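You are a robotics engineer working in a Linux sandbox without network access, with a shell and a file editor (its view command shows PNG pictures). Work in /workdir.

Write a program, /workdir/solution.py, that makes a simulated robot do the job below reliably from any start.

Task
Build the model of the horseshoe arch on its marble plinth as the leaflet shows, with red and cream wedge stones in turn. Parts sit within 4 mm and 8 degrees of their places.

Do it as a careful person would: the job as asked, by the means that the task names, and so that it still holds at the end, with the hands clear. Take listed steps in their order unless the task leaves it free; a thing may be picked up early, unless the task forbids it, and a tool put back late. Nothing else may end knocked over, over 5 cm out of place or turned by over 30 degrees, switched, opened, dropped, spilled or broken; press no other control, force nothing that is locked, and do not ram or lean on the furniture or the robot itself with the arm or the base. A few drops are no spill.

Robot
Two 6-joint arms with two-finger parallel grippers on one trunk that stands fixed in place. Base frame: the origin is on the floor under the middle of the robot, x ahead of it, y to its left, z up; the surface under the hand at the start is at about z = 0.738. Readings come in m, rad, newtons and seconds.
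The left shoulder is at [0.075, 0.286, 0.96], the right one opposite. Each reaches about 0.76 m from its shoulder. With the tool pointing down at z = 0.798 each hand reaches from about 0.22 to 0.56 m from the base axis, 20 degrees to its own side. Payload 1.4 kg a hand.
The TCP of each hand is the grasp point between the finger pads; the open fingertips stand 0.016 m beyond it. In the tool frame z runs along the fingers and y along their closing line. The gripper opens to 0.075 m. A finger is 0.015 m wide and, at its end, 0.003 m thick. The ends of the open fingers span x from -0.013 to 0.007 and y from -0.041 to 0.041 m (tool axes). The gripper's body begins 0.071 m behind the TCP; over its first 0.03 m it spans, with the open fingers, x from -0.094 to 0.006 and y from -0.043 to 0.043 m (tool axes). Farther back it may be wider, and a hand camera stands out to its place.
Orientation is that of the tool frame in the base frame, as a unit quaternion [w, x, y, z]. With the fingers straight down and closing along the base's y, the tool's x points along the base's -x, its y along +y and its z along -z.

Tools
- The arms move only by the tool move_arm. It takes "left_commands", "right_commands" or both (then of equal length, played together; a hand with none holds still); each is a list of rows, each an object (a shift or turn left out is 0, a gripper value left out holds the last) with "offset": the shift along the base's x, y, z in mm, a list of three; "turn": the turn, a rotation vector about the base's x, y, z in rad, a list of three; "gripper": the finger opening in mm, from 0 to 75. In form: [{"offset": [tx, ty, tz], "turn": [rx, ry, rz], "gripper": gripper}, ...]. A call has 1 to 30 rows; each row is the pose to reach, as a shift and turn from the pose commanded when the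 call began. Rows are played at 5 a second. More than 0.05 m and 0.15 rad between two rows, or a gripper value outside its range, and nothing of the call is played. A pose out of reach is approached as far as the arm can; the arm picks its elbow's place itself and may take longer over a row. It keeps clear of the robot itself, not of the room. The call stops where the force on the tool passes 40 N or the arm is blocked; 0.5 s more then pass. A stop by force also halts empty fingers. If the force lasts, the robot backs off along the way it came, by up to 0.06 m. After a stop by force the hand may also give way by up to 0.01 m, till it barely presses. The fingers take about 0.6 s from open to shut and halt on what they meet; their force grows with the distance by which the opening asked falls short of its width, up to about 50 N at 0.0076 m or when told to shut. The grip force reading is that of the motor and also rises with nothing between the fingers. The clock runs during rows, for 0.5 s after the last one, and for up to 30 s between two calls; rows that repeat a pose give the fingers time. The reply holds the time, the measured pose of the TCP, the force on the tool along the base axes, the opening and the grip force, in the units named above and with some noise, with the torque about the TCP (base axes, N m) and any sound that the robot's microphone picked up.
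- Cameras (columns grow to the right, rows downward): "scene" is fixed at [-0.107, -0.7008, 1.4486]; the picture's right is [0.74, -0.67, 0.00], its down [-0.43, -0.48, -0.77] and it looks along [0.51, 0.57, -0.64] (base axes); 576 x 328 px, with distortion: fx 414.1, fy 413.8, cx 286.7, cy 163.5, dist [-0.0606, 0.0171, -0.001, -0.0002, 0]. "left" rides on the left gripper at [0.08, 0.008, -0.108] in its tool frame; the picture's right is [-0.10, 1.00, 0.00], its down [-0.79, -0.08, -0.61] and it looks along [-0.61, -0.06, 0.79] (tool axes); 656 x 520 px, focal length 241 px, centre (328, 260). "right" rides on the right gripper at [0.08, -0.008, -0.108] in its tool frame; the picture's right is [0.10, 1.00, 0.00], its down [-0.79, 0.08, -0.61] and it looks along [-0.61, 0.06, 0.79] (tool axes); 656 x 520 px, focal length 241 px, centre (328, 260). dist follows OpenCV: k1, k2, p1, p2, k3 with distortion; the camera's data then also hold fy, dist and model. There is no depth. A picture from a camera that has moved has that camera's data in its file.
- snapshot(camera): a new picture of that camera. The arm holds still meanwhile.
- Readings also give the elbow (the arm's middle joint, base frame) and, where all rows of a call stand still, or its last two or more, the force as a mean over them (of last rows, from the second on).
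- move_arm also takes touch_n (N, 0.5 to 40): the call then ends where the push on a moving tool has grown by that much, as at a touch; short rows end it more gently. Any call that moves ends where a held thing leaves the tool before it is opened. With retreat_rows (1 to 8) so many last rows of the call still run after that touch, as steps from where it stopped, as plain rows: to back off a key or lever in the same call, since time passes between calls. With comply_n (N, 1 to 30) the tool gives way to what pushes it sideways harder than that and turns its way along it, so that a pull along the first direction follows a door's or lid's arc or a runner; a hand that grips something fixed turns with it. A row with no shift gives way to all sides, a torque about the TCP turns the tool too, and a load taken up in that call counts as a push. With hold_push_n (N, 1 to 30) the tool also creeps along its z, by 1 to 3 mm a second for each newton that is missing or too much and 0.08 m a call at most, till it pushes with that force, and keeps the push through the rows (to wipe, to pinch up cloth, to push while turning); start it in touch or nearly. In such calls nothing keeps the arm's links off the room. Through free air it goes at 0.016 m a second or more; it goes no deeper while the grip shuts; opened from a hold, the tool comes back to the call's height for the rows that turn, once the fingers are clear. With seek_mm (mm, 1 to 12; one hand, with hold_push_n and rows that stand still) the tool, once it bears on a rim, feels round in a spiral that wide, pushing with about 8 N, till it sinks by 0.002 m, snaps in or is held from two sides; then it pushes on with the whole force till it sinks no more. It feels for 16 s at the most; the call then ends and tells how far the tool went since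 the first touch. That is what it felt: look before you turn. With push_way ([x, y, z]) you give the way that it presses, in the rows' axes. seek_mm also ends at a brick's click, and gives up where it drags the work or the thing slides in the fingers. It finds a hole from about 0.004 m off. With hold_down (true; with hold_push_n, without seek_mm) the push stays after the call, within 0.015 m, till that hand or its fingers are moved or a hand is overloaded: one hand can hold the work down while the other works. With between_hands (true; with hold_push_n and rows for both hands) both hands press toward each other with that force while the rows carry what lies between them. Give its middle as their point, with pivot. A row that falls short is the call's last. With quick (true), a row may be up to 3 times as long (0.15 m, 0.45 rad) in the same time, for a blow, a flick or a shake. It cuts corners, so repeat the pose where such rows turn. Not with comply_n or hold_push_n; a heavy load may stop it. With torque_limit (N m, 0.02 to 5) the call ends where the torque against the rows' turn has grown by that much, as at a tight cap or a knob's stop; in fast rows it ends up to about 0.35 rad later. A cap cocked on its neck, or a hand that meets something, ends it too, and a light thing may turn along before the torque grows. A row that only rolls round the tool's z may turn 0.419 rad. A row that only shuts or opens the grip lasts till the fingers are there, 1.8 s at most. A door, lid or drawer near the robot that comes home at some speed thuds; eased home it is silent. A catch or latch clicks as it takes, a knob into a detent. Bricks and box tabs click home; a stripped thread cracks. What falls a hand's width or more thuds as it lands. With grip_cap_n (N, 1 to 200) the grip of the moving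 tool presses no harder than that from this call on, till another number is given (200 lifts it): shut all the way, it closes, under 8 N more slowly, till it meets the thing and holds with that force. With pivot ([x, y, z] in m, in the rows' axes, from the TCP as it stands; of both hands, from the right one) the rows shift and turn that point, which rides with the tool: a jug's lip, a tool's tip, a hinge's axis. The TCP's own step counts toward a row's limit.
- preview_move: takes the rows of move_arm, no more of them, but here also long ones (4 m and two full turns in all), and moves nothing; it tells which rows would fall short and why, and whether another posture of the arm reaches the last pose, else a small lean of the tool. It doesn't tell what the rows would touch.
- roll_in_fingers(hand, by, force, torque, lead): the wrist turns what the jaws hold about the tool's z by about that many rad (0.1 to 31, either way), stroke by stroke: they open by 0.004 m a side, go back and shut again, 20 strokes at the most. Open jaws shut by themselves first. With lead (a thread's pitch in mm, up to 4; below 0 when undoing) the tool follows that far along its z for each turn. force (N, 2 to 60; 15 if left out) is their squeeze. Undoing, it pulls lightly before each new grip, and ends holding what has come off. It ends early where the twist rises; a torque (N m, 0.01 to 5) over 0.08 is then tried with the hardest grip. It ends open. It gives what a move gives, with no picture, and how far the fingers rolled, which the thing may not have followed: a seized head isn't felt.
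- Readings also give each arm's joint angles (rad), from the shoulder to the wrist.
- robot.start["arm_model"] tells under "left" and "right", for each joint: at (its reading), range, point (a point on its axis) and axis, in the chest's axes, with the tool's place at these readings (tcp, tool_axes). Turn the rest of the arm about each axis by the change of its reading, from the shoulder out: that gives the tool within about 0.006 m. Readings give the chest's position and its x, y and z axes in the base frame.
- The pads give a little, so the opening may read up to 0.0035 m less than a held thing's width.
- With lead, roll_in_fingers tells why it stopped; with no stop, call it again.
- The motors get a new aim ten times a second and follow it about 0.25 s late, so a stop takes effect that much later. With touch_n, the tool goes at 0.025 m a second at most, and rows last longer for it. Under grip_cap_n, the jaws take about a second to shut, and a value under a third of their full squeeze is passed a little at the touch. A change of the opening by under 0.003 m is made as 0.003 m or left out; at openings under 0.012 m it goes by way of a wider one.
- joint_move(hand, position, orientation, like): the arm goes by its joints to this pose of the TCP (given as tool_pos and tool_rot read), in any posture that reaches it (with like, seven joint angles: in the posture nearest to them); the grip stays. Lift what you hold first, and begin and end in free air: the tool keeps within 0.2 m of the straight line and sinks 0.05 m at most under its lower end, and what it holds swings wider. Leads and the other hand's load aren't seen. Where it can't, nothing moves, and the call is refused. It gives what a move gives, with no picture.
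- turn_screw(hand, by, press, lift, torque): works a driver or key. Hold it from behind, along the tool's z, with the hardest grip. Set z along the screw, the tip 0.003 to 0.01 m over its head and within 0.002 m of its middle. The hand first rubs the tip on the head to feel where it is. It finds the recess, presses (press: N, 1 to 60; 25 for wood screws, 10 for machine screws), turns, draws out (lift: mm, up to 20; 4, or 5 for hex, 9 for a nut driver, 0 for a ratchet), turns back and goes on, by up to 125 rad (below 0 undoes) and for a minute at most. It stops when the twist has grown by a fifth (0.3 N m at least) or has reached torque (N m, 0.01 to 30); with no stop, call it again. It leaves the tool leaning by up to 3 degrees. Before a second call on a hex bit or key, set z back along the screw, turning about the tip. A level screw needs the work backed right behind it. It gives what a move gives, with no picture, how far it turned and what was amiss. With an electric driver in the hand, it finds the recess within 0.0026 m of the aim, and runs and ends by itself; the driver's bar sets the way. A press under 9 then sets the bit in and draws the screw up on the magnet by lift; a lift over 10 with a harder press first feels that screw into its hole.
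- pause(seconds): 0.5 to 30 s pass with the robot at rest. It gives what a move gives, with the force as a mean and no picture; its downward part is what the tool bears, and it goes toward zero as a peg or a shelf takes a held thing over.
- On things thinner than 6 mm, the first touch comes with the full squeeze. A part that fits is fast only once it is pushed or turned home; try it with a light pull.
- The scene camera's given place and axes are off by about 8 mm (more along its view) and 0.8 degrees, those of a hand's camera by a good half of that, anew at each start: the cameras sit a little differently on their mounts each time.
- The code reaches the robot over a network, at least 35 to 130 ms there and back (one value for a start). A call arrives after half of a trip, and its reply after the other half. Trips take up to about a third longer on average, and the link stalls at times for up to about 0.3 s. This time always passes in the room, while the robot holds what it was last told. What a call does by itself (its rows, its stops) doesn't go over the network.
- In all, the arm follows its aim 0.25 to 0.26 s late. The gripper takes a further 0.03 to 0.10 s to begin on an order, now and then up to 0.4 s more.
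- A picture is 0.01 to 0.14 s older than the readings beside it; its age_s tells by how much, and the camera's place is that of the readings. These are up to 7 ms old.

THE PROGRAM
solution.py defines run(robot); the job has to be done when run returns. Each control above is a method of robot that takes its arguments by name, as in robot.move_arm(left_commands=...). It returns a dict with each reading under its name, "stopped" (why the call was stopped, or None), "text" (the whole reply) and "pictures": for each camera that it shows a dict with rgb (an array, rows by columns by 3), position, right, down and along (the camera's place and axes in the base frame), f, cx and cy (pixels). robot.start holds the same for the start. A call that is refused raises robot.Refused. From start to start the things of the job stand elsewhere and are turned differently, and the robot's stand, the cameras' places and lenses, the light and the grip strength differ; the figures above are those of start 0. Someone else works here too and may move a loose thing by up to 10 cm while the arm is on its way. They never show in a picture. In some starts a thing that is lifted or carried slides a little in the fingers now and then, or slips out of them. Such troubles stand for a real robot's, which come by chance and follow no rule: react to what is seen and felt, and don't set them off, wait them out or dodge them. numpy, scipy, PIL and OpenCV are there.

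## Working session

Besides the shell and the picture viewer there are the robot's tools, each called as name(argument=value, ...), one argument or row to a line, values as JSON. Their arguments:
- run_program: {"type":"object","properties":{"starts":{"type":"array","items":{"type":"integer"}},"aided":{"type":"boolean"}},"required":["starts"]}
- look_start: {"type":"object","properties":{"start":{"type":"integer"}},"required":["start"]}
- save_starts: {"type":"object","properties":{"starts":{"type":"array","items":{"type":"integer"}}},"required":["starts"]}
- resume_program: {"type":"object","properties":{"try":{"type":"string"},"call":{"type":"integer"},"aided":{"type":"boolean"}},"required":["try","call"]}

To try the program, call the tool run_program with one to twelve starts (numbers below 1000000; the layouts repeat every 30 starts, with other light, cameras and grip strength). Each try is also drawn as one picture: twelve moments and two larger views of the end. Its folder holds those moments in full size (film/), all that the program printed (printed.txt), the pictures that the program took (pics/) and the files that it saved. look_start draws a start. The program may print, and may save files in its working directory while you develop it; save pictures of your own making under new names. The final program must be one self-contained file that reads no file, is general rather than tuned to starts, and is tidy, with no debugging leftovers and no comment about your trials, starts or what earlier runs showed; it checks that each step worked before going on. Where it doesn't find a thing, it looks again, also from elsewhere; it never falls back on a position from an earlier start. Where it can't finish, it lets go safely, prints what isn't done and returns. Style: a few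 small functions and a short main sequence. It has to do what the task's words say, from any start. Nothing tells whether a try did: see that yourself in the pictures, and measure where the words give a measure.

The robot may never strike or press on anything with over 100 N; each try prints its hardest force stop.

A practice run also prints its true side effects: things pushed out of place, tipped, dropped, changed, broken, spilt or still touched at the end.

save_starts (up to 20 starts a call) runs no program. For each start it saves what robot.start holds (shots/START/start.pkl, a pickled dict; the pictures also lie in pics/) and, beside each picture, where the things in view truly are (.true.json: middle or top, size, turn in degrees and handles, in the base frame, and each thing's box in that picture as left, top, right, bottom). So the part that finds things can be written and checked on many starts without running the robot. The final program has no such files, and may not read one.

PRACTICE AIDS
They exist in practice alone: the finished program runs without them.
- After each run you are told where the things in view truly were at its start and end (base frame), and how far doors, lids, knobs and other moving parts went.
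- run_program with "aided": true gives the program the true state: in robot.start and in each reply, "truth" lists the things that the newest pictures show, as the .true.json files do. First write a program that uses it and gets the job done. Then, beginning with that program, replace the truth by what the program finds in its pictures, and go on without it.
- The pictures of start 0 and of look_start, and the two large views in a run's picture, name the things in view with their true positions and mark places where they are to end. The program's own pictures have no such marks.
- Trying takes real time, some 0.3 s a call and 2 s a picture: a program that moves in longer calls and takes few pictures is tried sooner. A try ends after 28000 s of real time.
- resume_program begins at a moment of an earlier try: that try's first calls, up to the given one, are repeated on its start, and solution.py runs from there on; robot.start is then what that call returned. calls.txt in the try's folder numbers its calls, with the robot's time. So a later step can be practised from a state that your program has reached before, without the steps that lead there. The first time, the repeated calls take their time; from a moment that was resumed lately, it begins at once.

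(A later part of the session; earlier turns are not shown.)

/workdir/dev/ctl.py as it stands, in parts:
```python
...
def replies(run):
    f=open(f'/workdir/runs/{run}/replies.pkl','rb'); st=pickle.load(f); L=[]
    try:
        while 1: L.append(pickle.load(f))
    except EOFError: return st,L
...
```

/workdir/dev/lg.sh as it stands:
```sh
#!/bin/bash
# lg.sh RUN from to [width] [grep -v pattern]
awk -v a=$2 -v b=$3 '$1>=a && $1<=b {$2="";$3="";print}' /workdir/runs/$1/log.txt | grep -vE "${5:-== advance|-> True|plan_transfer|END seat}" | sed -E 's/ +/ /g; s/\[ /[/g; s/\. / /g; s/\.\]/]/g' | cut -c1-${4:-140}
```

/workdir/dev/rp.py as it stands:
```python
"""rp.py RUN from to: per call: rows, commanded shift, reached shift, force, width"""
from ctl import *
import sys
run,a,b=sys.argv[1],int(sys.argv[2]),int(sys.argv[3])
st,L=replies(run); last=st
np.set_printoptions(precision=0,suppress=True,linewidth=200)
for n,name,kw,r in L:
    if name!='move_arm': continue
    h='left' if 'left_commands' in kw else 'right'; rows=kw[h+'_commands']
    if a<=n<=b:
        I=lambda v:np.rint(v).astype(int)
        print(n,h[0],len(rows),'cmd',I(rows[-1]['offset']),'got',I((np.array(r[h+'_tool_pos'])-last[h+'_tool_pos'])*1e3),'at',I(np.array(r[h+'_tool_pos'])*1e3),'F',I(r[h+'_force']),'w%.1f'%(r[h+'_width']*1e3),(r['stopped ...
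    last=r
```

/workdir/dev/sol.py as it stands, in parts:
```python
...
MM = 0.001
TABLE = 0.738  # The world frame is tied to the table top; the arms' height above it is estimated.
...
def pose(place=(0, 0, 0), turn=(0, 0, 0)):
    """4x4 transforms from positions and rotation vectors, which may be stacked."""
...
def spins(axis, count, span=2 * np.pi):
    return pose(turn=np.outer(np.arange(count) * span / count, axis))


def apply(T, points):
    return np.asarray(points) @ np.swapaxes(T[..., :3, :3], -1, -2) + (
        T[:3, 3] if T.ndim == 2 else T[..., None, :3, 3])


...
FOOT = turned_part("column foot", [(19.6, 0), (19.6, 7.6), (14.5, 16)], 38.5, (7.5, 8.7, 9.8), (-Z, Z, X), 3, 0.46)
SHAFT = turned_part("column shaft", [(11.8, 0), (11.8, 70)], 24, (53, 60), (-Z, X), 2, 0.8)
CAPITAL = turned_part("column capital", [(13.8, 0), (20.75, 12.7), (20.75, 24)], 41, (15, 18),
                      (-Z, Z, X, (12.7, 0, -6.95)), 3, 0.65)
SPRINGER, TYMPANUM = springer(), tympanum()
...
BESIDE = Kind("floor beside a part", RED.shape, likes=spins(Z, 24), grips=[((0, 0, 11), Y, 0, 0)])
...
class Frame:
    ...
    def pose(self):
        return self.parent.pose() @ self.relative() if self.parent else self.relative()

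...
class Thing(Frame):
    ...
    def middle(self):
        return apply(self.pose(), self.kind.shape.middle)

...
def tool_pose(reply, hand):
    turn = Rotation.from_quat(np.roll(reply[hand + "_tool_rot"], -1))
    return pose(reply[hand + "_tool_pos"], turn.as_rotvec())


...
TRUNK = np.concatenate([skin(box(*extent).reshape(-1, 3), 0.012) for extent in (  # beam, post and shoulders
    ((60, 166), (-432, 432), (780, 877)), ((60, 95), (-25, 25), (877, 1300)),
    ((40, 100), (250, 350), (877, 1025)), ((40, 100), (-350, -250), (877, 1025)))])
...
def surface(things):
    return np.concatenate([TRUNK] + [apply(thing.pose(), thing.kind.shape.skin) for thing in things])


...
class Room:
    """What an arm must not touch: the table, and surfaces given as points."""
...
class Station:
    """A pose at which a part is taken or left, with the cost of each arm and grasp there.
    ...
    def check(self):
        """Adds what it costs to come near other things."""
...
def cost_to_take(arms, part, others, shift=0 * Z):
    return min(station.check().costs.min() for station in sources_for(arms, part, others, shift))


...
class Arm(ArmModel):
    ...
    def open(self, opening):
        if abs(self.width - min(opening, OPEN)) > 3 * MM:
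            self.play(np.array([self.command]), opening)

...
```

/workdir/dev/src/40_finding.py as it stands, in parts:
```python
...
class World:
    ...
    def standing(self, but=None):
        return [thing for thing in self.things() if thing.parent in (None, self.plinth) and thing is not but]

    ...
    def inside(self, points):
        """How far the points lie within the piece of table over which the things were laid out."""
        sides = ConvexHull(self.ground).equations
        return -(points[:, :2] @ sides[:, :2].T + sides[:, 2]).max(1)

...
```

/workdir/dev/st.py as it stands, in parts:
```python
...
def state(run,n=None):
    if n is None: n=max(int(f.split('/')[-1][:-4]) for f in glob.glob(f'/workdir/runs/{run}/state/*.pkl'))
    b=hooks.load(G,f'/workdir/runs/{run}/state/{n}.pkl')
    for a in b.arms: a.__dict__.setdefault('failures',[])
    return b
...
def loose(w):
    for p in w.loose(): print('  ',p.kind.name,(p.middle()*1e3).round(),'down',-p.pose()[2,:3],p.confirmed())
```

```bash
cd /workdir/dev; export OMP_NUM_THREADS=1; python rp.py 047_start1029 42 68 | cut -c1-200; cat hooks.py | head -120
```

```text
43 l 14 cmd [ 134 -233  125] got [ 136 -233  134] at [607  97 950] F [0 0 3] w28.8  
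45 l 30 cmd [   0    2 -138] got [  -2    0 -146] at [606  98 803] F [ 1  0 -1] w28.8  
46 l 7 cmd [ 0 -3 -2] got [ 0 -1  0] at [605  97 803] F [-2  0  0] w28.8  
48 l 3 cmd [0 0 0] got [-1 -1  0] at [604  96 803] F [-1  0  1] w5.6  
49 l 13 cmd [-35   2   0] got [-28   5   0] at [577 101 802] F [ 6 -1  0] w5.6  
50 l 4 cmd [-7 -4  0] got [-7  0  0] at [570 101 803] F [ 6 -1  0] w5.6  
51 l 5 cmd [8 8 0] got [1 2 0] at [571 104 802] F [0 0 0] w5.6  
52 l 1 cmd [0 0 0] got [ 0 -1  0] at [571 103 802] F [ 1 -1  0] w29.6  
53 l 19 cmd [  0   1 140] got [  0  -1 138] at [570 101 940] F [1 0 1] w29.6  
55 l 19 cmd [-355  407   99] got [-353  409  101] at [ 218  510 1041] F [4 3 3] w29.6  
56 r 22 cmd [404 478 -97] got [403 480 -92] at [590 -41 948] F [2 1 2] w30.0  
58 r 30 cmd [   0   -2 -135] got [   0    1 -137] at [590 -40 811] F [-1  0  1] w30.0  
59 r 7 cmd [-1  3 -2] got [0 1 0] at [590 -40 811] F [-1  0  0] w30.0  
61 r 14 cmd [0 0 0] got [0 0 0] at [590 -40 811] F [-1  0  1] w30.0  
63 r 3 cmd [0 0 0] got [0 0 0] at [590 -40 811] F [-2 -1  2] w5.6  
64 r 11 cmd [-29  -5   0] got [-17  -3   0] at [573 -43 811] F [6 2 0] w5.6  
65 r 5 cmd [-12  -2   0] got [-11  -3   0] at [561 -46 811] F [ 7  3 -1] w5.6  
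66 r 5 cmd [12  1  0] got [ 0 -1 -1] at [561 -47 810] F [-7 -4  2] w5.6  
67 r 1 cmd [0 0 0] got [-2  0 -1] at [560 -47 810] F [ 0  0 -1] w29.6  
68 r 19 cmd [  1  -1 138] got [  0  -1 130] at [560 -48 939] F [2 1 0] w29.6  
"""dev only: logging, overlays, checkpoints"""
import os,time,pickle,traceback,json,io,types,sys
import numpy as np, cv2
from numpy.linalg import norm,inv
np.set_printoptions(precision=1,suppress=True,linewidth=200)

def named(G):
    d={k:v for k,v in G.items() if isinstance(v,type) and v.__module__==G['__name__'] or isinstance(v,(G['Kind'],G['Shape']))}
    for k,v in list(d.items()):
        if isinstance(v,G['Kind']): d[k+'.shape']=v.shape
    return d
def dump(G,obj,path,robot):
    ids={id(v):k for k,v in named(G).items()}; ids[id(robot)]='robot'
    ids.update({id(s):f'seat{i}' for i,s in enumerate(obj.seats)})
    class P(pickle.Pickler):
        def persistent_id(self,o): return ids.get(id(o))
    with open(path,'wb') as f: P(f).dump(obj)
def load(G,path,robot=None):
    d=named(G); d['robot']=robot
    d.update({f'seat{i}':s for i,s in enumerate(s for st in G['building_steps']() for s in st)})
    class U(pickle.Unpickler):
        def persistent_load(self,k): return d[k]
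    b=U(open(path,'rb')).load()
    for f in b.world.things()+[x for a in b.arms for x in (a.base,a.camera,a.outline)]:
        if not hasattr(f,'hinge'): f.hinge=G['pose'](f.pivot); f.local=inv(f.hinge)@f.local
    for a in b.arms:
        for k,v in dict(world=b.world,borne=[],unsure=0,failures=[]).items(): a.__dict__.setdefault(k,v)
    for p in b.world.parts: p.__dict__.setdefault('picks',0)
    for a in b.arms: a.__dict__.setdefault('stopped_at',None)
    for k,v in dict(unchecked=False).items(): b.__dict__.setdefault(k,v)
    return b
def short(kind): return kind.name.replace('column ','').split()[0]
def overlay(G,world,view,rgb,scale=2):
    im=cv2.resize(np.ascontiguousarray(rgb[...,::-1]),None,fx=scale,fy=scale,interpolation=cv2.INTER_CUBIC)
    shapes=[(t,t.kind.shape,inv(t.pose())) for t in world.things()]
    hand=[(s,inv(T)) for s,T in view.arm.blinds()]
    for t in world.things():
        px=view.outline(t.kind.shape,t.pose(),hand+[(s,b) for o,s,b in shapes if o is not t],300)[0]
        c=(0,255,0) if (t.match or 0)>G['GOOD_MATCH'] else (0,255,255) if (t.match or 0)>G['FAIR_MATCH'] else (255,0,255)
        for u,v in (px+.5)*scale-.5: cv2.circle(im,(int(round(u*4)),int(round(v*4))),2,c,-1,cv2.LINE_AA,2)
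        if len(px): cv2.putText(im,f"{short(t.kind)[:3]}{int(100*(t.match or 0))}",tuple(int(x) for x in px[px[:,1].argmin()]*scale-(20,6)),0,.4,c)
    return im

class Proxy:
    def __init__(self,robot):
        self.r=robot; self.start=robot.start; self.Refused=robot.Refused; self.n=0; self.pics=0; self.t=robot.start['time']; self.last=None; self.truth={}; self.dropper=None
        self.rec=open('replies.pkl','wb'); pickle.dump(robot.start,self.rec)
    def __getattr__(self,name):
        def call(**kw):
            self.n+=1
            fake=name=='move_arm' and self.dropper and self.dropper(kw)
            r=getattr(self.r,name)(**kw)
            if fake: r=dict(r,stopped='practice: it left the tool')
            self.last=r; self.t=r.get('time',self.t)
            if r.get('pictures'): self.pics+=1
            if r.get('truth'): self.truth=r['truth']
            pickle.dump((self.n,name,kw,{k:({c:{a:b for a,b in p.items() if a!='rgb'} for c,p in v.items()} if k=='pictures' else v) for k,v in r.items()}),self.rec); self.rec.flush()
            return r
        return call

def install(G):
    B=G['Builder']; real=G['run']; S=types.SimpleNamespace(robot=None,depth=0,t0=time.time(),b=None)
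    cfg=json.load(open('/workdir/dev/cfg.json'))
    def log(*a):
        with open('log.txt','a') as f: print(f"{S.robot.n:4d} {S.robot.t:5.0f} {time.process_time():4.0f} "+' '*S.depth,*a,file=f)
    G['log']=log
    def show(a):
        if isinstance(a,G['Station']): return f"St({short(a.kind)} {(a.pose[:3,3]*1e3).round()}{' wide' if a.wide else ''})"
        if isinstance(a,G['Thing']): return f"{short(a.kind)}{(a.middle()[:2]*1e3).round()}"
        if isinstance(a,G['Seat']): return f"seat{S.b.seats.index(a)}"
        if isinstance(a,G['ArmModel']): return a.hand
        if isinstance(a,np.ndarray) and a.size>16 or isinstance(a,list) and len(a)>6: return '.'
        if isinstance(a,np.ndarray): return str(((a[:3,3] if a.ndim==2 else a)*1e3).round())
        if isinstance(a,(list,tuple)): return '['+' '.join(map(show,a))+']'
        if isinstance(a,(float,np.floating)): return f'{a:.4g}'
        if isinstance(a,(int,str,bool,np.integer,np.bool_,type(None))): return str(a)
        return '.'
    def trace(owner,name,extra=None):
        f=owner[name] if isinstance(owner,dict) else getattr(owner,name,None)
        if f is None: return
        def g(*a,**k):
            log(name,*[show(x) for x in a if show(x)!='.'],extra(*a) if extra else ''); S.depth+=1
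            try:
                r=f(*a,**k)
                if r is not None and show(r)!='.': log('->',show(r))
                return r
            except G['Setback'] as e:
                if not getattr(e,'logged',0): log('!! SETBACK',e); e.logged=1
                raise
            finally: S.depth-=1
        if isinstance(owner,dict): owner[name]=g
        else: setattr(owner,name,g)
    def grasp(b,st,ch,*_):
        arm,g,w=st.hold(ch); T=st.pose@g
        return f"{arm.hand} tilt {np.degrees(np.arccos(-T[2,2])):.0f} grip {G['apply'](g,G['PINCH'])*1e3} w{w*1e3:.0f} cost {st.costs.min(2).ravel()[ch]:.1f} q {np.degrees(arm.joints_for(T)).round()}"
    for n in cfg.get('trace',[]): trace(B,n,grasp if n in('pick','place') else None)
    for n in ('plan_transfer','plan_stand','blockers'): trace(G,n)
    for n in ('forget','find_plinth'): trace(G['World'],n)
    look=B.look
    def look2(self,arm,*a,**k):
        v=look(self,arm,*a,**k); w=self.world; sh,tu=G['step_to'](arm.goal,arm.pose())
        near=sorted([t for t in w.parts if t.match is not None],key=lambda t:norm(t.middle()-arm.pose()[:3,3]))[:2]
        low=[t for t in w.things() if t.match is not None and t.match<G['FAIR_MATCH'] and t.share>.5]
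        f=lambda t:f"{short(t.kind)[:3]} {t.match:.2f}/{t.share:.1f}"
        log(f"pic{S.robot.pics} {arm.hand[0]} off {sh*1e3} {(tu*1e3).round()} w{arm.width*1e3:.1f} n{len(w.parts)}",*[f(t) for t in ([w.plinth] if w.plinth and w.plinth.match else [])+near],'LOW' if low else '',*[show(t) for t in low],
            f"load {w.belief.mean[arm.load.slot]*1e3}" if arm.load else '')
        if cfg.get('overlay',1):
            os.makedirs('ov',exist_ok=True); cv2.imwrite(f'ov/{S.robot.pics:03d}.jpg',overlay(G,w,v,S.robot.last['pictures'][arm.hand]['rgb']),[1,88])
        return v
    B.look=look2
    insp=B.inspect
    def insp2(self,parts,*a):
        insp(self,parts,*a)
        log('  arch',*[f"s{self.seats.index(p.seat)}{((p.relative()-p.seat.local)[:3,3]*1e3)}{np.degrees(p.kind.offset(p.relative(),p.seat.local)[1]):.0f}m{100*(p.match or 0):.0f}".replace(' ',',').replace(',,',',').replace('[,','[') for p in parts])
    B.inspect=insp2
    adv=B.advance
    def adv2(self):
        S.b=self; os.makedirs('state',exist_ok=True); dump(G,self,f'state/{S.robot.n}.pkl',S.robot); log('== advance')
        done=sum(p.seat is not None for p in self.world.parts)
        if done>=cfg.get('stop_after',99) or os.path.exists('/workdir/STOP') or os.path.exists('STOP') or S.robot.t>cfg.get('max_time',6000): raise KeyboardInterrupt
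```

```bash
cd /workdir/dev; export OMP_NUM_THREADS=1; ./lg.sh 047_start1003 110 170 150; echo; ./lg.sh 047_start65 25 60 150; cat > t22.py <<'E'
from st import *
import sys
for s in sys.argv[1:]:
    b=state(f'047_start{s}'); w=b.world
    print('==',s,(w.plinth.middle()*1e3).round())
    for p in w.loose():
        r=min(norm((p.middle()-a.base.pose()[:3,3])[:2]) for a in b.arms)
        c=cost_to_take(b.arms,p,surface([w.plinth,w.leaflet]))
        if r>0.62 or not c<6 or p.kind is TYMPANUM: print('  ',p.kind.name,(p.middle()*1e3).round(),'r %.3f'%r,'cost %.1f'%c,'yaw %.0f'%np.degrees(np.arctan2(p.pose()[1,0],p.pose()[0,0])))
E
python t22.py 1003 65 1068 1056 1044
```

```text
110 pic35 l off [-0.1 1.9 8 ] [-5 -9 7] w37.8 n18 mar 0.59/0.5 sha 0.76/1.0 cre 0.87/0.5
113 pic36 l off [-0.7 -0.8 -1.5] [-1 2 0] w37.8 n18 mar 0.52/0.5 sha 0.81/0.9 cre 0.75/1.0
116 pic37 l off [-1.2 -0.2 -5.6] [1 9 -0] w23.0 n18 mar 0.56/0.5 sha 0.81/0.7 cre 0.86/0.7 load [0 0.1 -1 7.8 -0 -1.2]
116 -> [[St(shaft [641 183 773]) St(shaft [597 384 738])] [300]]
116 place St(shaft [597 384 738]) 300 left tilt 42 grip [-0.3 -0.4 52.5] w23 cost 3.3 q [-2 46 87 12 116 37]
118 pic38 l off [1.7 -3.9 -2.6] [-9 -0 -10] w23.0 n18 sha 0.87/0.7 cre 0.96/0.4 load [-0 0.1 -1 5.5 -1.4 -2.1]
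123 pic39 l off [-1.4 -0.4 -6.4] [-5 12 -1] w37.1 n18 sha 0.82/1.0 cre 0.89/0.4
123 -> [[St(foot [734 172 738]) St(foot [513 -204 738]) St(foot [574 61 760])] [292 532]]
123 pick St(foot [734 172 738]) 292 left tilt 48 grip [-8.7 5 9.8] w38 cost 6.9 q [7 79 37 18 70 -15]
125 pic40 l off [-4.6 2.3 0 ] [1 4 8] w52.3 n18 mar 0.79/0.2 foo 0.80/1.0 red 0.73/0.5
128 pic41 l off [-1.5 -1.5 -1.7] [-2 2 -5] w52.3 n18 mar 0.49/0.2 foo 0.63/1.0 red 0.69/0.4
130 pic42 l off [-0.2 -0.1 1.9] [1 -3 -1] w52.3 n18 mar 0.76/0.2 foo 0.62/1.0 red 0.76/0.4
132 forget foot[734 172]
133 !! SETBACK the column foot was not between the fingers
133 PRINT Setback: the column foot was not between the fingers
133 look_at [734 172 763]
135 pic43 l off [7.7 2.6 0.4] [0 -2 2] w52.3 n18 mar 0.72/0.7 cre 0.92/1.0 red 0.83/1.0
135 look_at [747 164 746]
138 pic44 r off [0.8 -0.8 0.5] [-2 -6 1] w51.9 n18 mar 0.73/0.7 foo 0.90/0.1 red 0.69/1.0
138 inspect []
138 arch
138 -> [[] []]
138 free foot[746 164]
138 make_room foot[746 164]
138 blockers [left right] foot[746 164]
138 -> [cream[587 203]]
138 set_aside cream[587 203] 3
138 -> [[St(cream [587 203 751]) St(cream [477 108 751])] [8]]
138 pick St(cream [587 203 751]) 8 left tilt 32 grip [0 0 4] w30 cost 1.9 q [5 63 58 47 59 -67]
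141 pic45 l off [1.3 0.6 3.4] [5 -0 1] w44.1 n18 mar 0.72/0.6 cre 0.82/1.0 red 0.88/1.0
144 pic46 l off [0.1 -1.3 1.3] [2 -0 -2] w44.1 n18 mar 0.78/0.4 cre 0.80/1.0 cre 0.85/0.4
147 pic47 l off [-1.1 -0.4 -4.8] [2 9 -2] w29.3 n18 mar 0.78/0.3 cre 0.85/1.0 cre 0.94/0.2 load [0.5 0 -12.8 4.4 -6.9 2.6]
147 -> [[St(cream [585 204 772]) St(cream [477 288 751])] [840]]
147 place St(cream [477 288 751]) 840 left tilt 31 grip [-14 -0 5.7] w29 cost 3.8 q [7 29 118 4 107 35]
149 pic48 l off [0 2 -3.3] [-3 4 -3] w29.3 n18 mar 0.32/0.1 cre 0.94/0.7 tym 0.95/1.0 load [0.9 -0 -12.8 3.1 -8 2.7]
154 pic49 l off [-1.4 -0.1 -3.5] [-2 12 -3] w43.3 n18 mar 0.30/0.2 cre 0.93/1.0 tym 0.98/0.8
154 -> [[St(foot [747 164 738]) St(foot [513 -204 738]) St(foot [575 61 760])] [292 532]]
154 pick St(foot [747 164 738]) 292 left tilt 48 grip [-9.7 2.6 9.8] w38 cost 7.5 q [11 80 34 16 85 -1]
156 pic50 l off [-3.9 0.7 -0.7] [3 1 6] w52.3 n18 foo 0.80/1.0 red 0.67/0.4
159 pic51 l off [-2.6 -1.6 -1.3] [-1 4 -4] w52.3 n18 foo 0.62/1.0 red 0.81/0.4
161 pic52 l off [-1.2 -0.4 -1.8] [2 -1 -2] w52.3 n18 foo 0.69/1.0 red 0.78/0.4
163 forget foot[747 164]
164 !! SETBACK the column foot was not between the fingers
164 PRINT Setback: the column foot was not between the fingers
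164 look_at [747 164 763]
166 pic53 l off [5.8 2.2 -0.3] [-1 -3 1] w52.3 n18 mar 0.74/0.7 red 0.86/1.0 sha 0.77/0.7
166 look_at [762 158 746]
169 pic54 r off [-1.1 -2.8 -0.3] [-5 -0 -0] w51.9 n18 mar 0.76/0.7 foo 0.94/0.1 red 0.69/1.0
169 inspect []
169 arch
169 -> [[] []]
169 free foot[762 158]
169 make_room foot[762 158]
169 blockers [left right] foot[762 158]
169 -> []
169 -> False
169 shove foot[762 158]
169 PRINT Not in place: column foot, column shaft, column shaft, column capital, column capital, springer block, springer block, tympanum panel, red w

30 pic11 r off [-1 -0.5 -5.1] [-0 9 -2] w29.8 n18 mar 0.83/0.6 foo 0.81/0.8 red 0.84/0.8
30 pull_rod -0.072 [-10 5 0]
33 pic12 l off [-5.4 3.6 4.4] [3 -0 -6] w29.6 n18 mar 0.69/0.2 sha 0.87/1.0 foo 0.85/1.0
36 pic13 l off [1.5 0.9 -0.2] [4 -1 -4] w29.6 n18 mar 0.54/0.6 cre 0.57/0.4 sha 0.86/0.3
43 pic14 l off [-0.8 -0 -5.2] [2 9 1] w29.8 n18 mar 0.82/0.4 sha 0.88/1.0 foo 0.84/1.0
43 fetch_shut_in
43 inspect []
43 arch
43 -> [[St(foot [693 -47 738]) St(foot [625 -250 738]) St(foot [572 -86 760])] [653 532]]
43 pick St(foot [693 -47 738]) 653 right tilt 42 grip [-7.1 -7.1 9.8] w38 cost 12.0 q [20 80 30 28 77 -19]
46 pic15 r off [-8.8 6.1 -0.1] [-0 3 1] w52.7 n18 mar 0.78/0.5 foo 0.83/1.0 red 0.79/0.4
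48 !! SETBACK the hand does not get to its place
48 PRINT Setback: the hand does not get to its place
48 -> [[] []]
48 free foot[693 -47]
48 make_room foot[693 -47]
48 blockers [left right] foot[693 -47]
48 -> []
48 -> False
48 shove foot[693 -47]
48 free foot[770 -169]
48 make_room foot[770 -169]
48 blockers [left right] foot[770 -169]
48 -> []
48 -> False
48 shove foot[770 -169]
48 PRINT Not in place: column foot, column foot, column shaft, column shaft, column capital, column capital, springer block, springer block, tympanum 
== 1003 [579. -11. 818.]
   springer block [744. 412. 756.] r 0.696 cost 6.9 yaw 145
   red wedge stone [683. 278. 751.] r 0.625 cost 4.1 yaw 125
   column capital [ 753. -186.  750.] r 0.689 cost 3.3 yaw 6
   tympanum panel [461. 369. 782.] r 0.409 cost 1.6 yaw 35
== 65 [572. -14. 818.]
   springer block [678. 332. 756.] r 0.626 cost 2.3 yaw -135
   column foot [693. -47. 746.] r 0.675 cost inf yaw -5
   column shaft [693. 123. 773.] r 0.666 cost 2.0 yaw -3
   red wedge stone [670. 198. 751.] r 0.627 cost 4.2 yaw 67
   column foot [ 770. -169.  746.] r 0.716 cost inf yaw 2
   red wedge stone [ 690. -177.  751.] r 0.635 cost 4.3 yaw -83
   tympanum panel [433. 297. 782.] r 0.380 cost 1.5 yaw -88
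   column capital [ 795. -337.  750.] r 0.731 cost inf yaw -1
== 1068 [ 432. -510.  818.]
   tympanum panel [ 401. -196.  782.] r 0.348 cost 1.5 yaw -163
   springer block [ 711. -248.  756.] r 0.644 cost 2.7 yaw 142
   cream wedge stone [ 459. -840.  751.] r 0.666 cost 4.4 yaw -130
   column capital [ 494. -941.  750.] r 0.770 cost inf yaw -0
== 1056 [281. 545. 818.]
   tympanum panel [ 54. 881. 782.] r 0.576 cost 1.8 yaw 97
   springer block [ 212. 1015.  756.] r 0.724 cost inf yaw 46
== 1044 [591.  35. 818.]
   red wedge stone [ 746. -224.  751.] r 0.692 cost 9.2 yaw -113
   tympanum panel [487. 402. 782.] r 0.439 cost 2.1 yaw 150
```

```bash
cd /workdir/dev; export OMP_NUM_THREADS=1; ./lg.sh 047_start1056 0 118 130 "== advance|-> True|plan_transfer|END seat|pic" ; python rp.py 047_start1056 84 92 | cut -c1-150; echo; ./lg.sh 047_start1056 520 560 130 "== advance|-> True|plan_transfer|END seat"| tail -22;  ./lg.sh 047_start1056 722 760 130 "== advance|-> True|plan_transfer|END seat"| tail -22; ./lg.sh 047_start1044 440 495 150 "== advance|-> True|plan_transfer|END seat|pic" | tail -22
```

```text
0 survey
0 look_at [500 10 738] [left]
3 find_plinth
3 look_at [500 -10 738] [right]
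6 find_plinth
6 look_at [300 547 818] [right]
8 look_at [300 550 818] [right]
10 look_at [301 550 818] [right]
12 look_at [501 550 818] [right]
14 look_at [501 400 818] [right]
16 look_at [501 700 818] [right]
18 look_at [301 550 818] [right]
20 look_at [302 550 818] [left]
23 look_at [301 549 818] [left]
25 look_at [301 548 818] [left]
27 look_at [285 795 751]
29 look_at [171 168 763]
31 look_at [171 928 763]
33 look_at [451 148 763]
35 look_at [451 948 763]
35 look_at [111 548 763]
37 look_at [421 548 763]
39 look_at [301 -72 763]
42 look_at [301 1168 763]
42 look_at [301 548 938]
45 look_at [171 168 763]
48 look_at [171 928 763]
51 look_at [451 148 763]
54 look_at [451 948 763]
54 look_at [111 548 763]
57 look_at [421 548 763]
59 look_at [301 -72 763]
61 look_at [301 1168 763]
61 look_at [301 548 938]
63 draw_plinth_near
63 plan_stand [left right]
63 -> [270 547 738]
63 pull_rod 0.072 [-35 -5 0]
76 pull_rod 0.072 [-19 -0 0]
89 !! SETBACK the arm fell short
89 PRINT Setback: the arm fell short
89 draw_plinth_near
89 pull_rod 0.072 [-19 -0 0]
102 !! SETBACK the arm fell short
102 PRINT Setback: the arm fell short
102 draw_plinth_near
102 pull_rod 0.072 [-19 -0 0]
115 !! SETBACK the arm fell short
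115 PRINT Setback: the arm fell short
115 draw_plinth_near
115 pull_rod 0.072 [-19 0 0]
84 l 7 cmd [-17  -1   0] got [-3 -1  2] at [318 472 799] F [ 6 -3  1] w6.3  
85 l 6 cmd [-14   0   0] got [-3  0  1] at [316 472 800] F [12 -4 -1] w6.3  
86 l 5 cmd [-11   1   0] got [-2 -1  1] at [314 472 801] F [ 6 -3  3] w6.5  
87 l 10 cmd [52 -1  4] got [4 0 1] at [318 472 802] F [0 0 1] w6.3  
88 l 1 cmd [0 0 0] got [ 1  0 -1] at [318 472 801] F [ 0  1 -1] w30.2  
89 l 19 cmd [  4   0 141] got [ -1  -1 139] at [317 471 940] F [-1  0 -2] w30.2  
90 l 5 cmd [ 6  1 -1] got [6 1 0] at [323 472 940] F [-1  1  1] w30.2  
92 l 30 cmd [  -2    1 -145] got [  -2    2 -145] at [322 474 795] F [ 6 -1 -4] w30.2  

543 look_at [245 603 891] [left right] [64 422 1008]
546 pic181 l off [-1.2 1.7 0.9] [-3 -0 -3] w43.9 n19 mar 0.73/0.2 spr 0.15/1.0 spr 0.80/1.0 LOW shaft[-119 963] springer[245 603]
546 look_at [248 604 888] [left right] [64 422 1008]
548 pic182 l off [-1.9 0.4 0.5] [-4 -4 -0] w43.9 n19 mar 0.63/0.5 spr 0.88/1.0 cap 0.80/0.4 LOW shaft[-119 963] springer[248 604]
548 look_at [248 604 888] [left right] [64 422 1008]
550 pic183 l off [-1.3 1.2 -0 ] [9 -2 2] w43.9 n19 mar 0.61/0.4 spr 0.12/1.0 cap 0.73/0.3 LOW shaft[-119 963] springer[248 604]
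550 look_at [248 604 888] [left right] [64 421 1008]
552 pic184 l off [-1.6 1.1 -0.7] [-5 7 -0] w43.9 n19 mar 0.60/0.5 spr 0.78/1.0 cap 0.57/0.6 LOW shaft[-119 963] springer[248 604]
552 forget springer[248 604]
552 !! SETBACK the springer block is not on its seat
552 PRINT Setback: the springer block is not on its seat
552 look_at [248 604 763]
554 pic185 l off [-1 0.9 -0.2] [14 -2 -5] w43.9 n20 mar 0.65/0.6 spr 0.82/1.0 cap 0.85/1.0 LOW shaft[-119 963]
554 look_at [539 626 750]
556 forget springer[539 626]
556 pic186 l off [-4 2.4 1 ] [2 5 9] w43.9 n19 spr 0.47/1.0 red 0.76/1.0
556 look_at [558 598 752]
558 forget springer[558 598]
558 pic187 l off [-1.5 1.9 2 ] [-2 -8 -6] w43.9 n18 red 0.65/1.0 red 0.68/1.0
558 look_at [151 165 763]
560 pic188 l off [1.4 0.8 -0.3] [5 -6 6] w43.9 n18 mar 0.58/0.0 cre 0.89/1.0 red 0.62/1.0
560 look_at [151 925 763]
735 pic263 r off [-0.8 -1.9 1.2] [2 -2 -1] w75.0 n17 mar 0.81/0.4 red 0.62/1.0 red 0.73/0.3 LOW cream[122 645] cream[159 535] red[
735 look_at [281 1165 763]
738 pic264 l off [1.2 -0.9 1.9] [-2 -1 -13] w43.9 n18 spr 0.74/1.0 tym 1.04/0.2
738 look_at [212 1014 756]
740 pic265 l off [0.6 1.1 -3.3] [-1 8 -8] w43.9 n18 red 0.71/0.5 tym 0.96/0.8
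740 inspect [springer[314 487]]
740 look_at [314 487 888] [left right] [64 422 1008]
742 pic266 l off [-0.7 3.9 0.2] [4 1 10] w43.9 n18 mar 0.64/0.6 spr 0.83/1.0 cap 0.73/0.4
742 arch s6[-0.2,-0.1,-0.3]0m84
742 -> [[St(springer [213 1019 738] wide) St(springer [169 698 738]) St(springer [246 608 870])] [462 116]]
742 pick St(springer [213 1019 738] wide) 462 left tilt 54 grip [-12 0 28] w30 cost 15.9 q [-78 82 29 14 93 -6]
744 pic267 l off [6.3 -7.2 2.5] [-0 9 -11] w74.9 n18 spr 0.77/1.0
746 !! SETBACK the hand does not get to its place
746 PRINT Setback: the hand does not get to its place
746 -> [[] []]
746 free springer[212 1015]
746 make_room springer[212 1015]
746 blockers [left right] springer[212 1015]
746 -> []
746 -> False
746 shove springer[212 1015]
746 PRINT Not in place: springer block, tympanum panel, red wedge stone, red wedge stone, cream wedge stone, cream wedge stone, re
465 set_aside tympanum[486 402]
465 -> [[St(tympanum [486 402 738]) St(tympanum [499 127 738])] [53]]
473 -> [[St(tympanum [485 403 776]) St(tympanum [487 403 738])] [180]]
473 place St(tympanum [487 403 738]) 180 left tilt 42 grip [0.1 0 56.9] w37 cost 3.4 q [-22 30 113 11 58 -44]
480 -> [[] []]
480 free tympanum[487 403]
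480 make_room tympanum[487 403]
480 blockers [left right] tympanum[487 403]
480 -> []
480 -> False
480 set_aside tympanum[487 403]
480 -> [[St(tympanum [487 403 738]) St(tympanum [439 331 738])] [58]]
488 -> [[St(tympanum [485 403 775]) St(tympanum [487 403 738])] [180]]
488 place St(tympanum [487 403 738]) 180 left tilt 12 grip [-0.6 0 56.8] w37 cost 3.3 q [-13 43 83 48 82 -42]
495 -> [[] []]
495 free tympanum[487 402]
495 make_room tympanum[487 402]
495 blockers [left right] tympanum[487 402]
495 -> []
495 -> False
495 -> False
495 PRINT Not in place: tympanum panel, red wedge stone, red wedge stone, cream wedge stone, cream wedge stone, red wedge stone, red wedge stone, crea
```

```bash
cd /workdir/dev; export OMP_NUM_THREADS=1; python rp.py 047_start1056 68 83 | cut -c1-150;  ./lg.sh 047_start1056 63 135 150 "== advance|-> True|plan_transfer|END seat" | grep -E "pic|pull" | cut -c1-120 | head -14;  ./lg.sh 047_start1056 115 135 150 | head -12; ls ../runs/047_start1056/film | head -3; cat m2.py
```

```text
69 l 3 cmd [0 0 0] got [-1  0  0] at [346 478 796] F [-1  0  1] w5.7  
70 l 13 cmd [-35  -5   0] got [-6 -3  3] at [340 475 799] F [ 7  1 -1] w5.9  
71 l 11 cmd [-28  -2   0] got [-10  -5   3] at [330 470 802] F [ 9 -2  1] w5.7  
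72 l 8 cmd [-19   3   0] got [-16   1  -1] at [313 471 800] F [10 -3  0] w6.3  
73 l 18 cmd [50 -3  0] got [ 9  1 -5] at [322 472 796] F [ 1  2 -1] w5.9  
74 l 1 cmd [0 0 0] got [-5 -1  0] at [317 472 795] F [1 1 0] w29.8  
75 l 20 cmd [  1  -1 145] got [ -3  -1 143] at [314 471 939] F [ 4 -1 -1] w29.8  
77 l 4 cmd [9 2 0] got [10  1  3] at [324 472 942] F [-6 -2 -1] w29.8  
79 l 30 cmd [  -2    2 -145] got [  -2    1 -146] at [322 473 796] F [ 1 -1  0] w29.8  
80 l 8 cmd [ 1 -1  0] got [1 0 1] at [322 473 797] F [0 0 1] w29.8  
82 l 3 cmd [0 0 0] got [1 0 0] at [323 473 797] F [-1  0  0] w5.9  
83 l 8 cmd [-19   0   0] got [-2  1  0] at [321 473 797] F [6 0 0] w6.1  
63 pic27 l off [0.9 -2 -0.4] [-3 5 -5] w75.0 n17 mar 0.71/0.8 cre 0.82/1.0 cap 0.75/1.0
63 pull_rod 0.072 [-35 -5 0]
65 pic28 l off [-0.2 -0.7 1.9] [7 -4 0] w30.6 n17 mar 0.60/1.0 cre 0.60/0.2 red 0.64/1.0
68 pic29 l off [-0.4 0.7 -0.4] [-3 1 4] w30.6 n17 mar 0.60/0.6 red 0.65/1.0 cap 0.85/1.0
76 pic30 l off [-0.8 0.9 -2.3] [-1 2 -1] w29.8 n17 mar 0.72/1.0 red 0.69/1.0 red 0.76/1.0
76 pull_rod 0.072 [-19 -0 0]
78 pic31 l off [0.5 0.2 0.5] [2 -1 -10] w29.8 n17 mar 0.62/0.9 red 0.69/1.0 red 0.77/0.5
81 pic32 l off [-1.1 0.4 -0.2] [-0 -2 1] w29.8 n17 mar 0.59/0.5 red 0.65/1.0 cre 0.85/0.9
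89 pull_rod 0.072 [-19 -0 0]
91 pic33 l off [-0.9 0.7 -0.7] [-3 -2 2] w30.2 n17 mar 0.65/0.9 red 0.69/1.0 red 0.83/0.5
94 pic34 l off [-0.5 0.8 -0.3] [-3 -1 1] w30.2 n17 mar 0.63/0.5 red 0.65/1.0 cre 0.87/0.9
102 pull_rod 0.072 [-19 -0 0]
104 pic35 l off [-1.7 1 -0.8] [-5 -5 5] w30.2 n17 mar 0.64/0.9 red 0.71/1.0 red 0.79/0.5
107 pic36 l off [0.4 0.3 -0.2] [-3 -1 -0] w30.2 n17 mar 0.62/0.5 red 0.67/1.0 cre 0.82/0.9
115 !! SETBACK the arm fell short
115 PRINT Setback: the arm fell short
115 draw_plinth_near
115 pull_rod 0.072 [-19 0 0]
117 pic37 l off [-0.9 0.6 0 ] [-3 -3 -1] w29.6 n17 mar 0.65/0.9 red 0.72/1.0 red 0.75/0.5
120 pic38 l off [-0.8 0.9 -0.3] [-2 -2 3] w29.6 n17 mar 0.54/0.5 red 0.63/1.0 cre 0.87/0.9
129 pic39 l off [-1.1 0.9 -2.1] [-1 6 -1] w30.0 n17 mar 0.70/0.9 red 0.64/1.0 red 0.79/0.7
129 pull_rod 0.072 [-18 0 0]
131 pic40 l off [-1.2 2 0.2] [2 -4 3] w30.0 n17 mar 0.67/0.9 red 0.68/1.0 red 0.81/0.5
134 pic41 l off [-0.6 0.6 -0.6] [1 -0 -1] w30.0 n17 mar 0.63/0.5 red 0.64/1.0 cre 0.87/1.0
00_0s.png
01_59s.png
02_106s.png
"""m2.py RUN:pic[:x,y,w,h] ... -> tmp/m.png (overlays, each 520 wide)"""
import sys,cv2,numpy as np
ims=[]
for a in sys.argv[1:]:
    p=a.split(':'); x,y,w,h=map(int,(p[2] if len(p)>2 else '128,30,400,320').split(','))
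    im=cv2.imread(f'/workdir/runs/{p[0]}/ov/{int(p[1]):03d}.jpg')[2*y:2*(y+h),2*x:2*(x+w)]
    im=cv2.resize(im,(520,416),interpolation=cv2.INTER_AREA); cv2.putText(im,a,(3,14),0,.5,(255,255,0)); ims.append(im)
c=min(len(ims),3 if len(ims)!=4 else 2); ims+=[0*ims[0]]*(-len(ims)%c)
cv2.imwrite('/workdir/tmp/m.png',np.vstack([np.hstack(ims[i:i+c]) for i in range(0,len(ims),c)]))
```

```bash
cd /workdir/dev; export OMP_NUM_THREADS=1; cat rp.py; cat > t23.py <<'E'
from st import *
import re
for f in sorted(glob.glob('/workdir/runs/0[34]*/log.txt')):
    run=f.split('/')[-2]
    ns=[int(l.split()[0]) for l in open(f) if 'pull_rod' in l]
    if not ns: continue
    st,L=replies(run); out=[]
    for n0 in ns[:4]:
        prev=None; F=[]
        for n,name,kw,r in L:
            if n0<n<n0+16 and name=='move_arm':
                h='left' if 'left_commands' in kw else 'right'
                if r[h+'_width']<0.012:
                    p=np.array(r[h+'_tool_pos'])*1e3
                    if prev is None: prev=p; cmd=np.zeros(3)
                    else:
                        cmd+=kw[h+'_commands'][-1]['offset']; F.append((norm((cmd-(p-prev))[:2]),norm(r[h+'_force'][:2]),np.degrees(np.arccos(-tool_pose(r,h)[2,2]))))
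        if F: out.append('lag%2.0f F%2.0f t%2.0f'%(*np.max(F,0)[:2],F[0][2]))
    print(run,*out,sep=' | ')
E
python t23.py
```

```text
"""rp.py RUN from to: per call: rows, commanded shift, reached shift, force, width"""
from ctl import *
import sys
run,a,b=sys.argv[1],int(sys.argv[2]),int(sys.argv[3])
st,L=replies(run); last=st
np.set_printoptions(precision=0,suppress=True,linewidth=200)
for n,name,kw,r in L:
    if name!='move_arm': continue
    h='left' if 'left_commands' in kw else 'right'; rows=kw[h+'_commands']
    if a<=n<=b:
        I=lambda v:np.rint(v).astype(int)
        print(n,h[0],len(rows),'cmd',I(rows[-1]['offset']),'got',I((np.array(r[h+'_tool_pos'])-last[h+'_tool_pos'])*1e3),'at',I(np.array(r[h+'_tool_pos'])*1e3),'F',I(r[h+'_force']),'w%.1f'%(r[h+'_width']*1e3),(r['stopped'] or '')[:200],[l for l in r['text'].split('\n') if 'sound' in l or 'hear' in l] or '')
    last=r
038_start103 | lag27 F 8 t23 | lag17 F 9 t36
039_start212 | lag24 F 7 t27 | lag21 F 7 t26 | lag19 F 8 t26 | lag17 F 9 t25
039_start213 | lag12 F 6 t50
039_start214 | lag28 F 7 t23 | lag13 F11 t39 | lag19 F 8 t23
039_start215 | lag25 F10 t22 | lag11 F 6 t26
039_start220 | lag30 F12 t31 | lag38 F 7 t31 | lag31 F 9 t31 | lag32 F10 t31
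039_start223 | lag26 F 8 t22 | lag12 F 8 t35 | lag14 F 7 t38 | lag14 F 9 t36
040_start213 | lag12 F 5 t49 | lag14 F 8 t50
040_start223 | lag28 F 8 t23 | lag13 F 6 t35 | lag13 F 9 t38 | lag13 F 9 t36
040_start225 | lag14 F 8 t25 | lag13 F 6 t36 | lag14 F 9 t36
042_start232 | lag12 F 7 t65 | lag 7 F 7 t63 | lag 6 F 6 t65
042_start234 | lag13 F12 t25 | lag18 F 8 t23 | lag21 F 7 t24
042_start242 | lag22 F 6 t32 | lag21 F 6 t26 | lag19 F 8 t26 | lag19 F 9 t26
047_start1003 | lag12 F 5 t64 | lag 6 F 6 t64
047_start1009 | lag19 F 6 t24 | lag46 F14 t23 | lag19 F 7 t24
047_start1028 | lag18 F 6 t64 | lag39 F 8 t64 | lag13 F10 t44
047_start1029 | lag11 F 6 t62 | lag12 F 8 t53 | lag14 F16 t42
047_start1044 | lag 9 F 8 t61 | lag15 F 5 t60 | lag25 F 8 t60 | lag 9 F 9 t60
047_start1056 | lag50 F10 t25 | lag51 F12 t25 | lag53 F12 t25 | lag52 F11 t25
047_start1071 | lag21 F 8 t25 | lag21 F11 t25 | lag28 F11 t23 | lag19 F 6 t24
047_start1073 | lag11 F 5 t57 | lag14 F 6 t30 | lag 7 F 9 t65
047_start25 | lag12 F 6 t59 | lag 8 F 7 t62 | lag14 F12 t31
047_start65 | lag 9 F 6 t64 | lag 8 F 9 t58
```

```bash
cd /workdir/dev; export OMP_NUM_THREADS=1; cat > t24.py <<'E'
from st import *
b=state('047_start65'); w=b.world
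for a in b.arms: a.failures=[]
room=Room(TRUNK); s=b.arms[1].base.pose()[:3,3]
for h in (0,4,8,12,20,30):
    print(h,[ '%.1f'%Station(BESIDE,pose((s[0]+r,s[1],TABLE+h*MM)),b.arms,room).check().costs.min() for r in np.arange(.66,.80,.01)])
for k in (FOOT,CAPITAL,SHAFT):
    print(k.name,[ '%.1f'%Station(k,pose((s[0]+r,s[1],TABLE)),b.arms,room).check().costs.min() for r in np.arange(.66,.80,.01)])
print(np.round(w.ground,2).tolist()[8:])
for run in (65,1003,1056,1068):
  b=state(f'047_start{run}'); w=b.world
  for a in b.arms: a.failures=[]
  for part in w.loose():
    if cost_to_take(b.arms,part,surface([w.plinth,w.leaflet]))<8: continue
    print(run,part.kind.name,(part.middle()*1e3).round())
    others, body = surface(w.standing(part)), apply(part.pose(), part.kind.shape.skin)
    under=np.r_[part.middle()[:2], body[:, 2].min()]
    room, beside, body = Room(others), Room(others, body), body[body[:, 2] > under[2] + 5 * MM]
    o=[]
    for i,way in enumerate(spins(Z, 16)[:, :3, 0]):
        start=pose(under + (((body - under) @ way).min() - 0.013) * way)
        c=Station(BESIDE, start, b.arms, beside).check().costs.min()
        if np.isfinite(c): o.append('%d:%.0f '%(i*22.5,c)+''.join('i' if not w.inside(under + np.outer((0, l), way))[1]>min(w.inside(under[None])[0],0) else 'b' if room.tree.query(np.linspace(body, body + l * way, 12)[:, ::4])[0].min()<3*MM else 'T' if np.isfinite(cost_to_take(b.arms,part,others,.8*l*way)) else '.' for l in (.03,.06,.1,.14)))
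    print('   ',*o,sep='; ')
E
python t24.py; grep -n "def inside" -A6 src/40_finding.py
```

```text
0 ['2.3', '2.5', '3.2', '10.5', 'inf', 'inf', 'inf', 'inf', 'inf', 'inf', 'inf', 'inf', 'inf', 'inf', 'inf']
4 ['2.1', '2.3', '3.1', '11.7', 'inf', 'inf', 'inf', 'inf', 'inf', 'inf', 'inf', 'inf', 'inf', 'inf', 'inf']
8 ['2.1', '2.3', '2.7', '2.9', '3.5', '8.8', 'inf', 'inf', 'inf', 'inf', 'inf', 'inf', 'inf', 'inf', 'inf']
12 ['2.0', '2.1', '2.2', '2.4', '3.1', '8.9', 'inf', 'inf', 'inf', 'inf', 'inf', 'inf', 'inf', 'inf', 'inf']
20 ['2.0', '2.1', '2.2', '2.4', '3.1', '10.8', 'inf', 'inf', 'inf', 'inf', 'inf', 'inf', 'inf', 'inf', 'inf']
30 ['2.0', '2.0', '2.1', '2.1', '2.3', '2.5', '3.4', 'inf', 'inf', 'inf', 'inf', 'inf', 'inf', 'inf', 'inf']
column foot ['3.1', '3.3', '4.0', '5.8', '12.8', 'inf', 'inf', 'inf', 'inf', 'inf', 'inf', 'inf', 'inf', 'inf', 'inf']
column capital ['2.1', '2.3', '3.1', '3.3', '3.9', '5.7', '9.9', 'inf', 'inf', 'inf', 'inf', 'inf', 'inf', 'inf', 'inf']
column shaft ['2.0', '2.1', '2.1', '2.2', '2.3', '2.4', '2.5', '2.9', '4.5', '9.7', 'inf', 'inf', 'inf', 'inf', 'inf']
[[0.47, 0.01], [0.68, 0.33], [0.46, 0.1], [0.59, 0.25], [0.69, -0.05], [0.69, 0.12], [0.67, 0.2], [0.45, 0.18], [0.48, -0.06], [0.49, -0.24], [0.56, -0.2], [0.57, -0.32], [0.77, -0.17], [0.65, -0.33], [0.69, -0.18], [0.43, 0.3], [0.8, -0.34], [0.58, -0.4]]
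65 column foot [693. -47. 746.]
   ; 22:3 .iii; 45:3 ..ii; 67:3 ..ii; 90:6 ...b; 315:6 ..ii
65 column foot [ 770. -169.  746.]
   
65 column capital [ 795. -337.  750.]
   
1056 springer block [ 212. 1015.  756.]
   ; 67:3 iiii; 90:4 iiii
1068 column capital [ 494. -941.  750.]
   
177:    def inside(self, points):
178-        """How far the points lie within the piece of table over which the things were laid out."""
179-        sides = ConvexHull(self.ground).equations
180-        return -(points[:, :2] @ sides[:, :2].T + sides[:, 2]).max(1)
181-
182-    def model_shows(self):
183-        """Whether the last picture, on the whole, bore out the plinth and what is built on it."""
```

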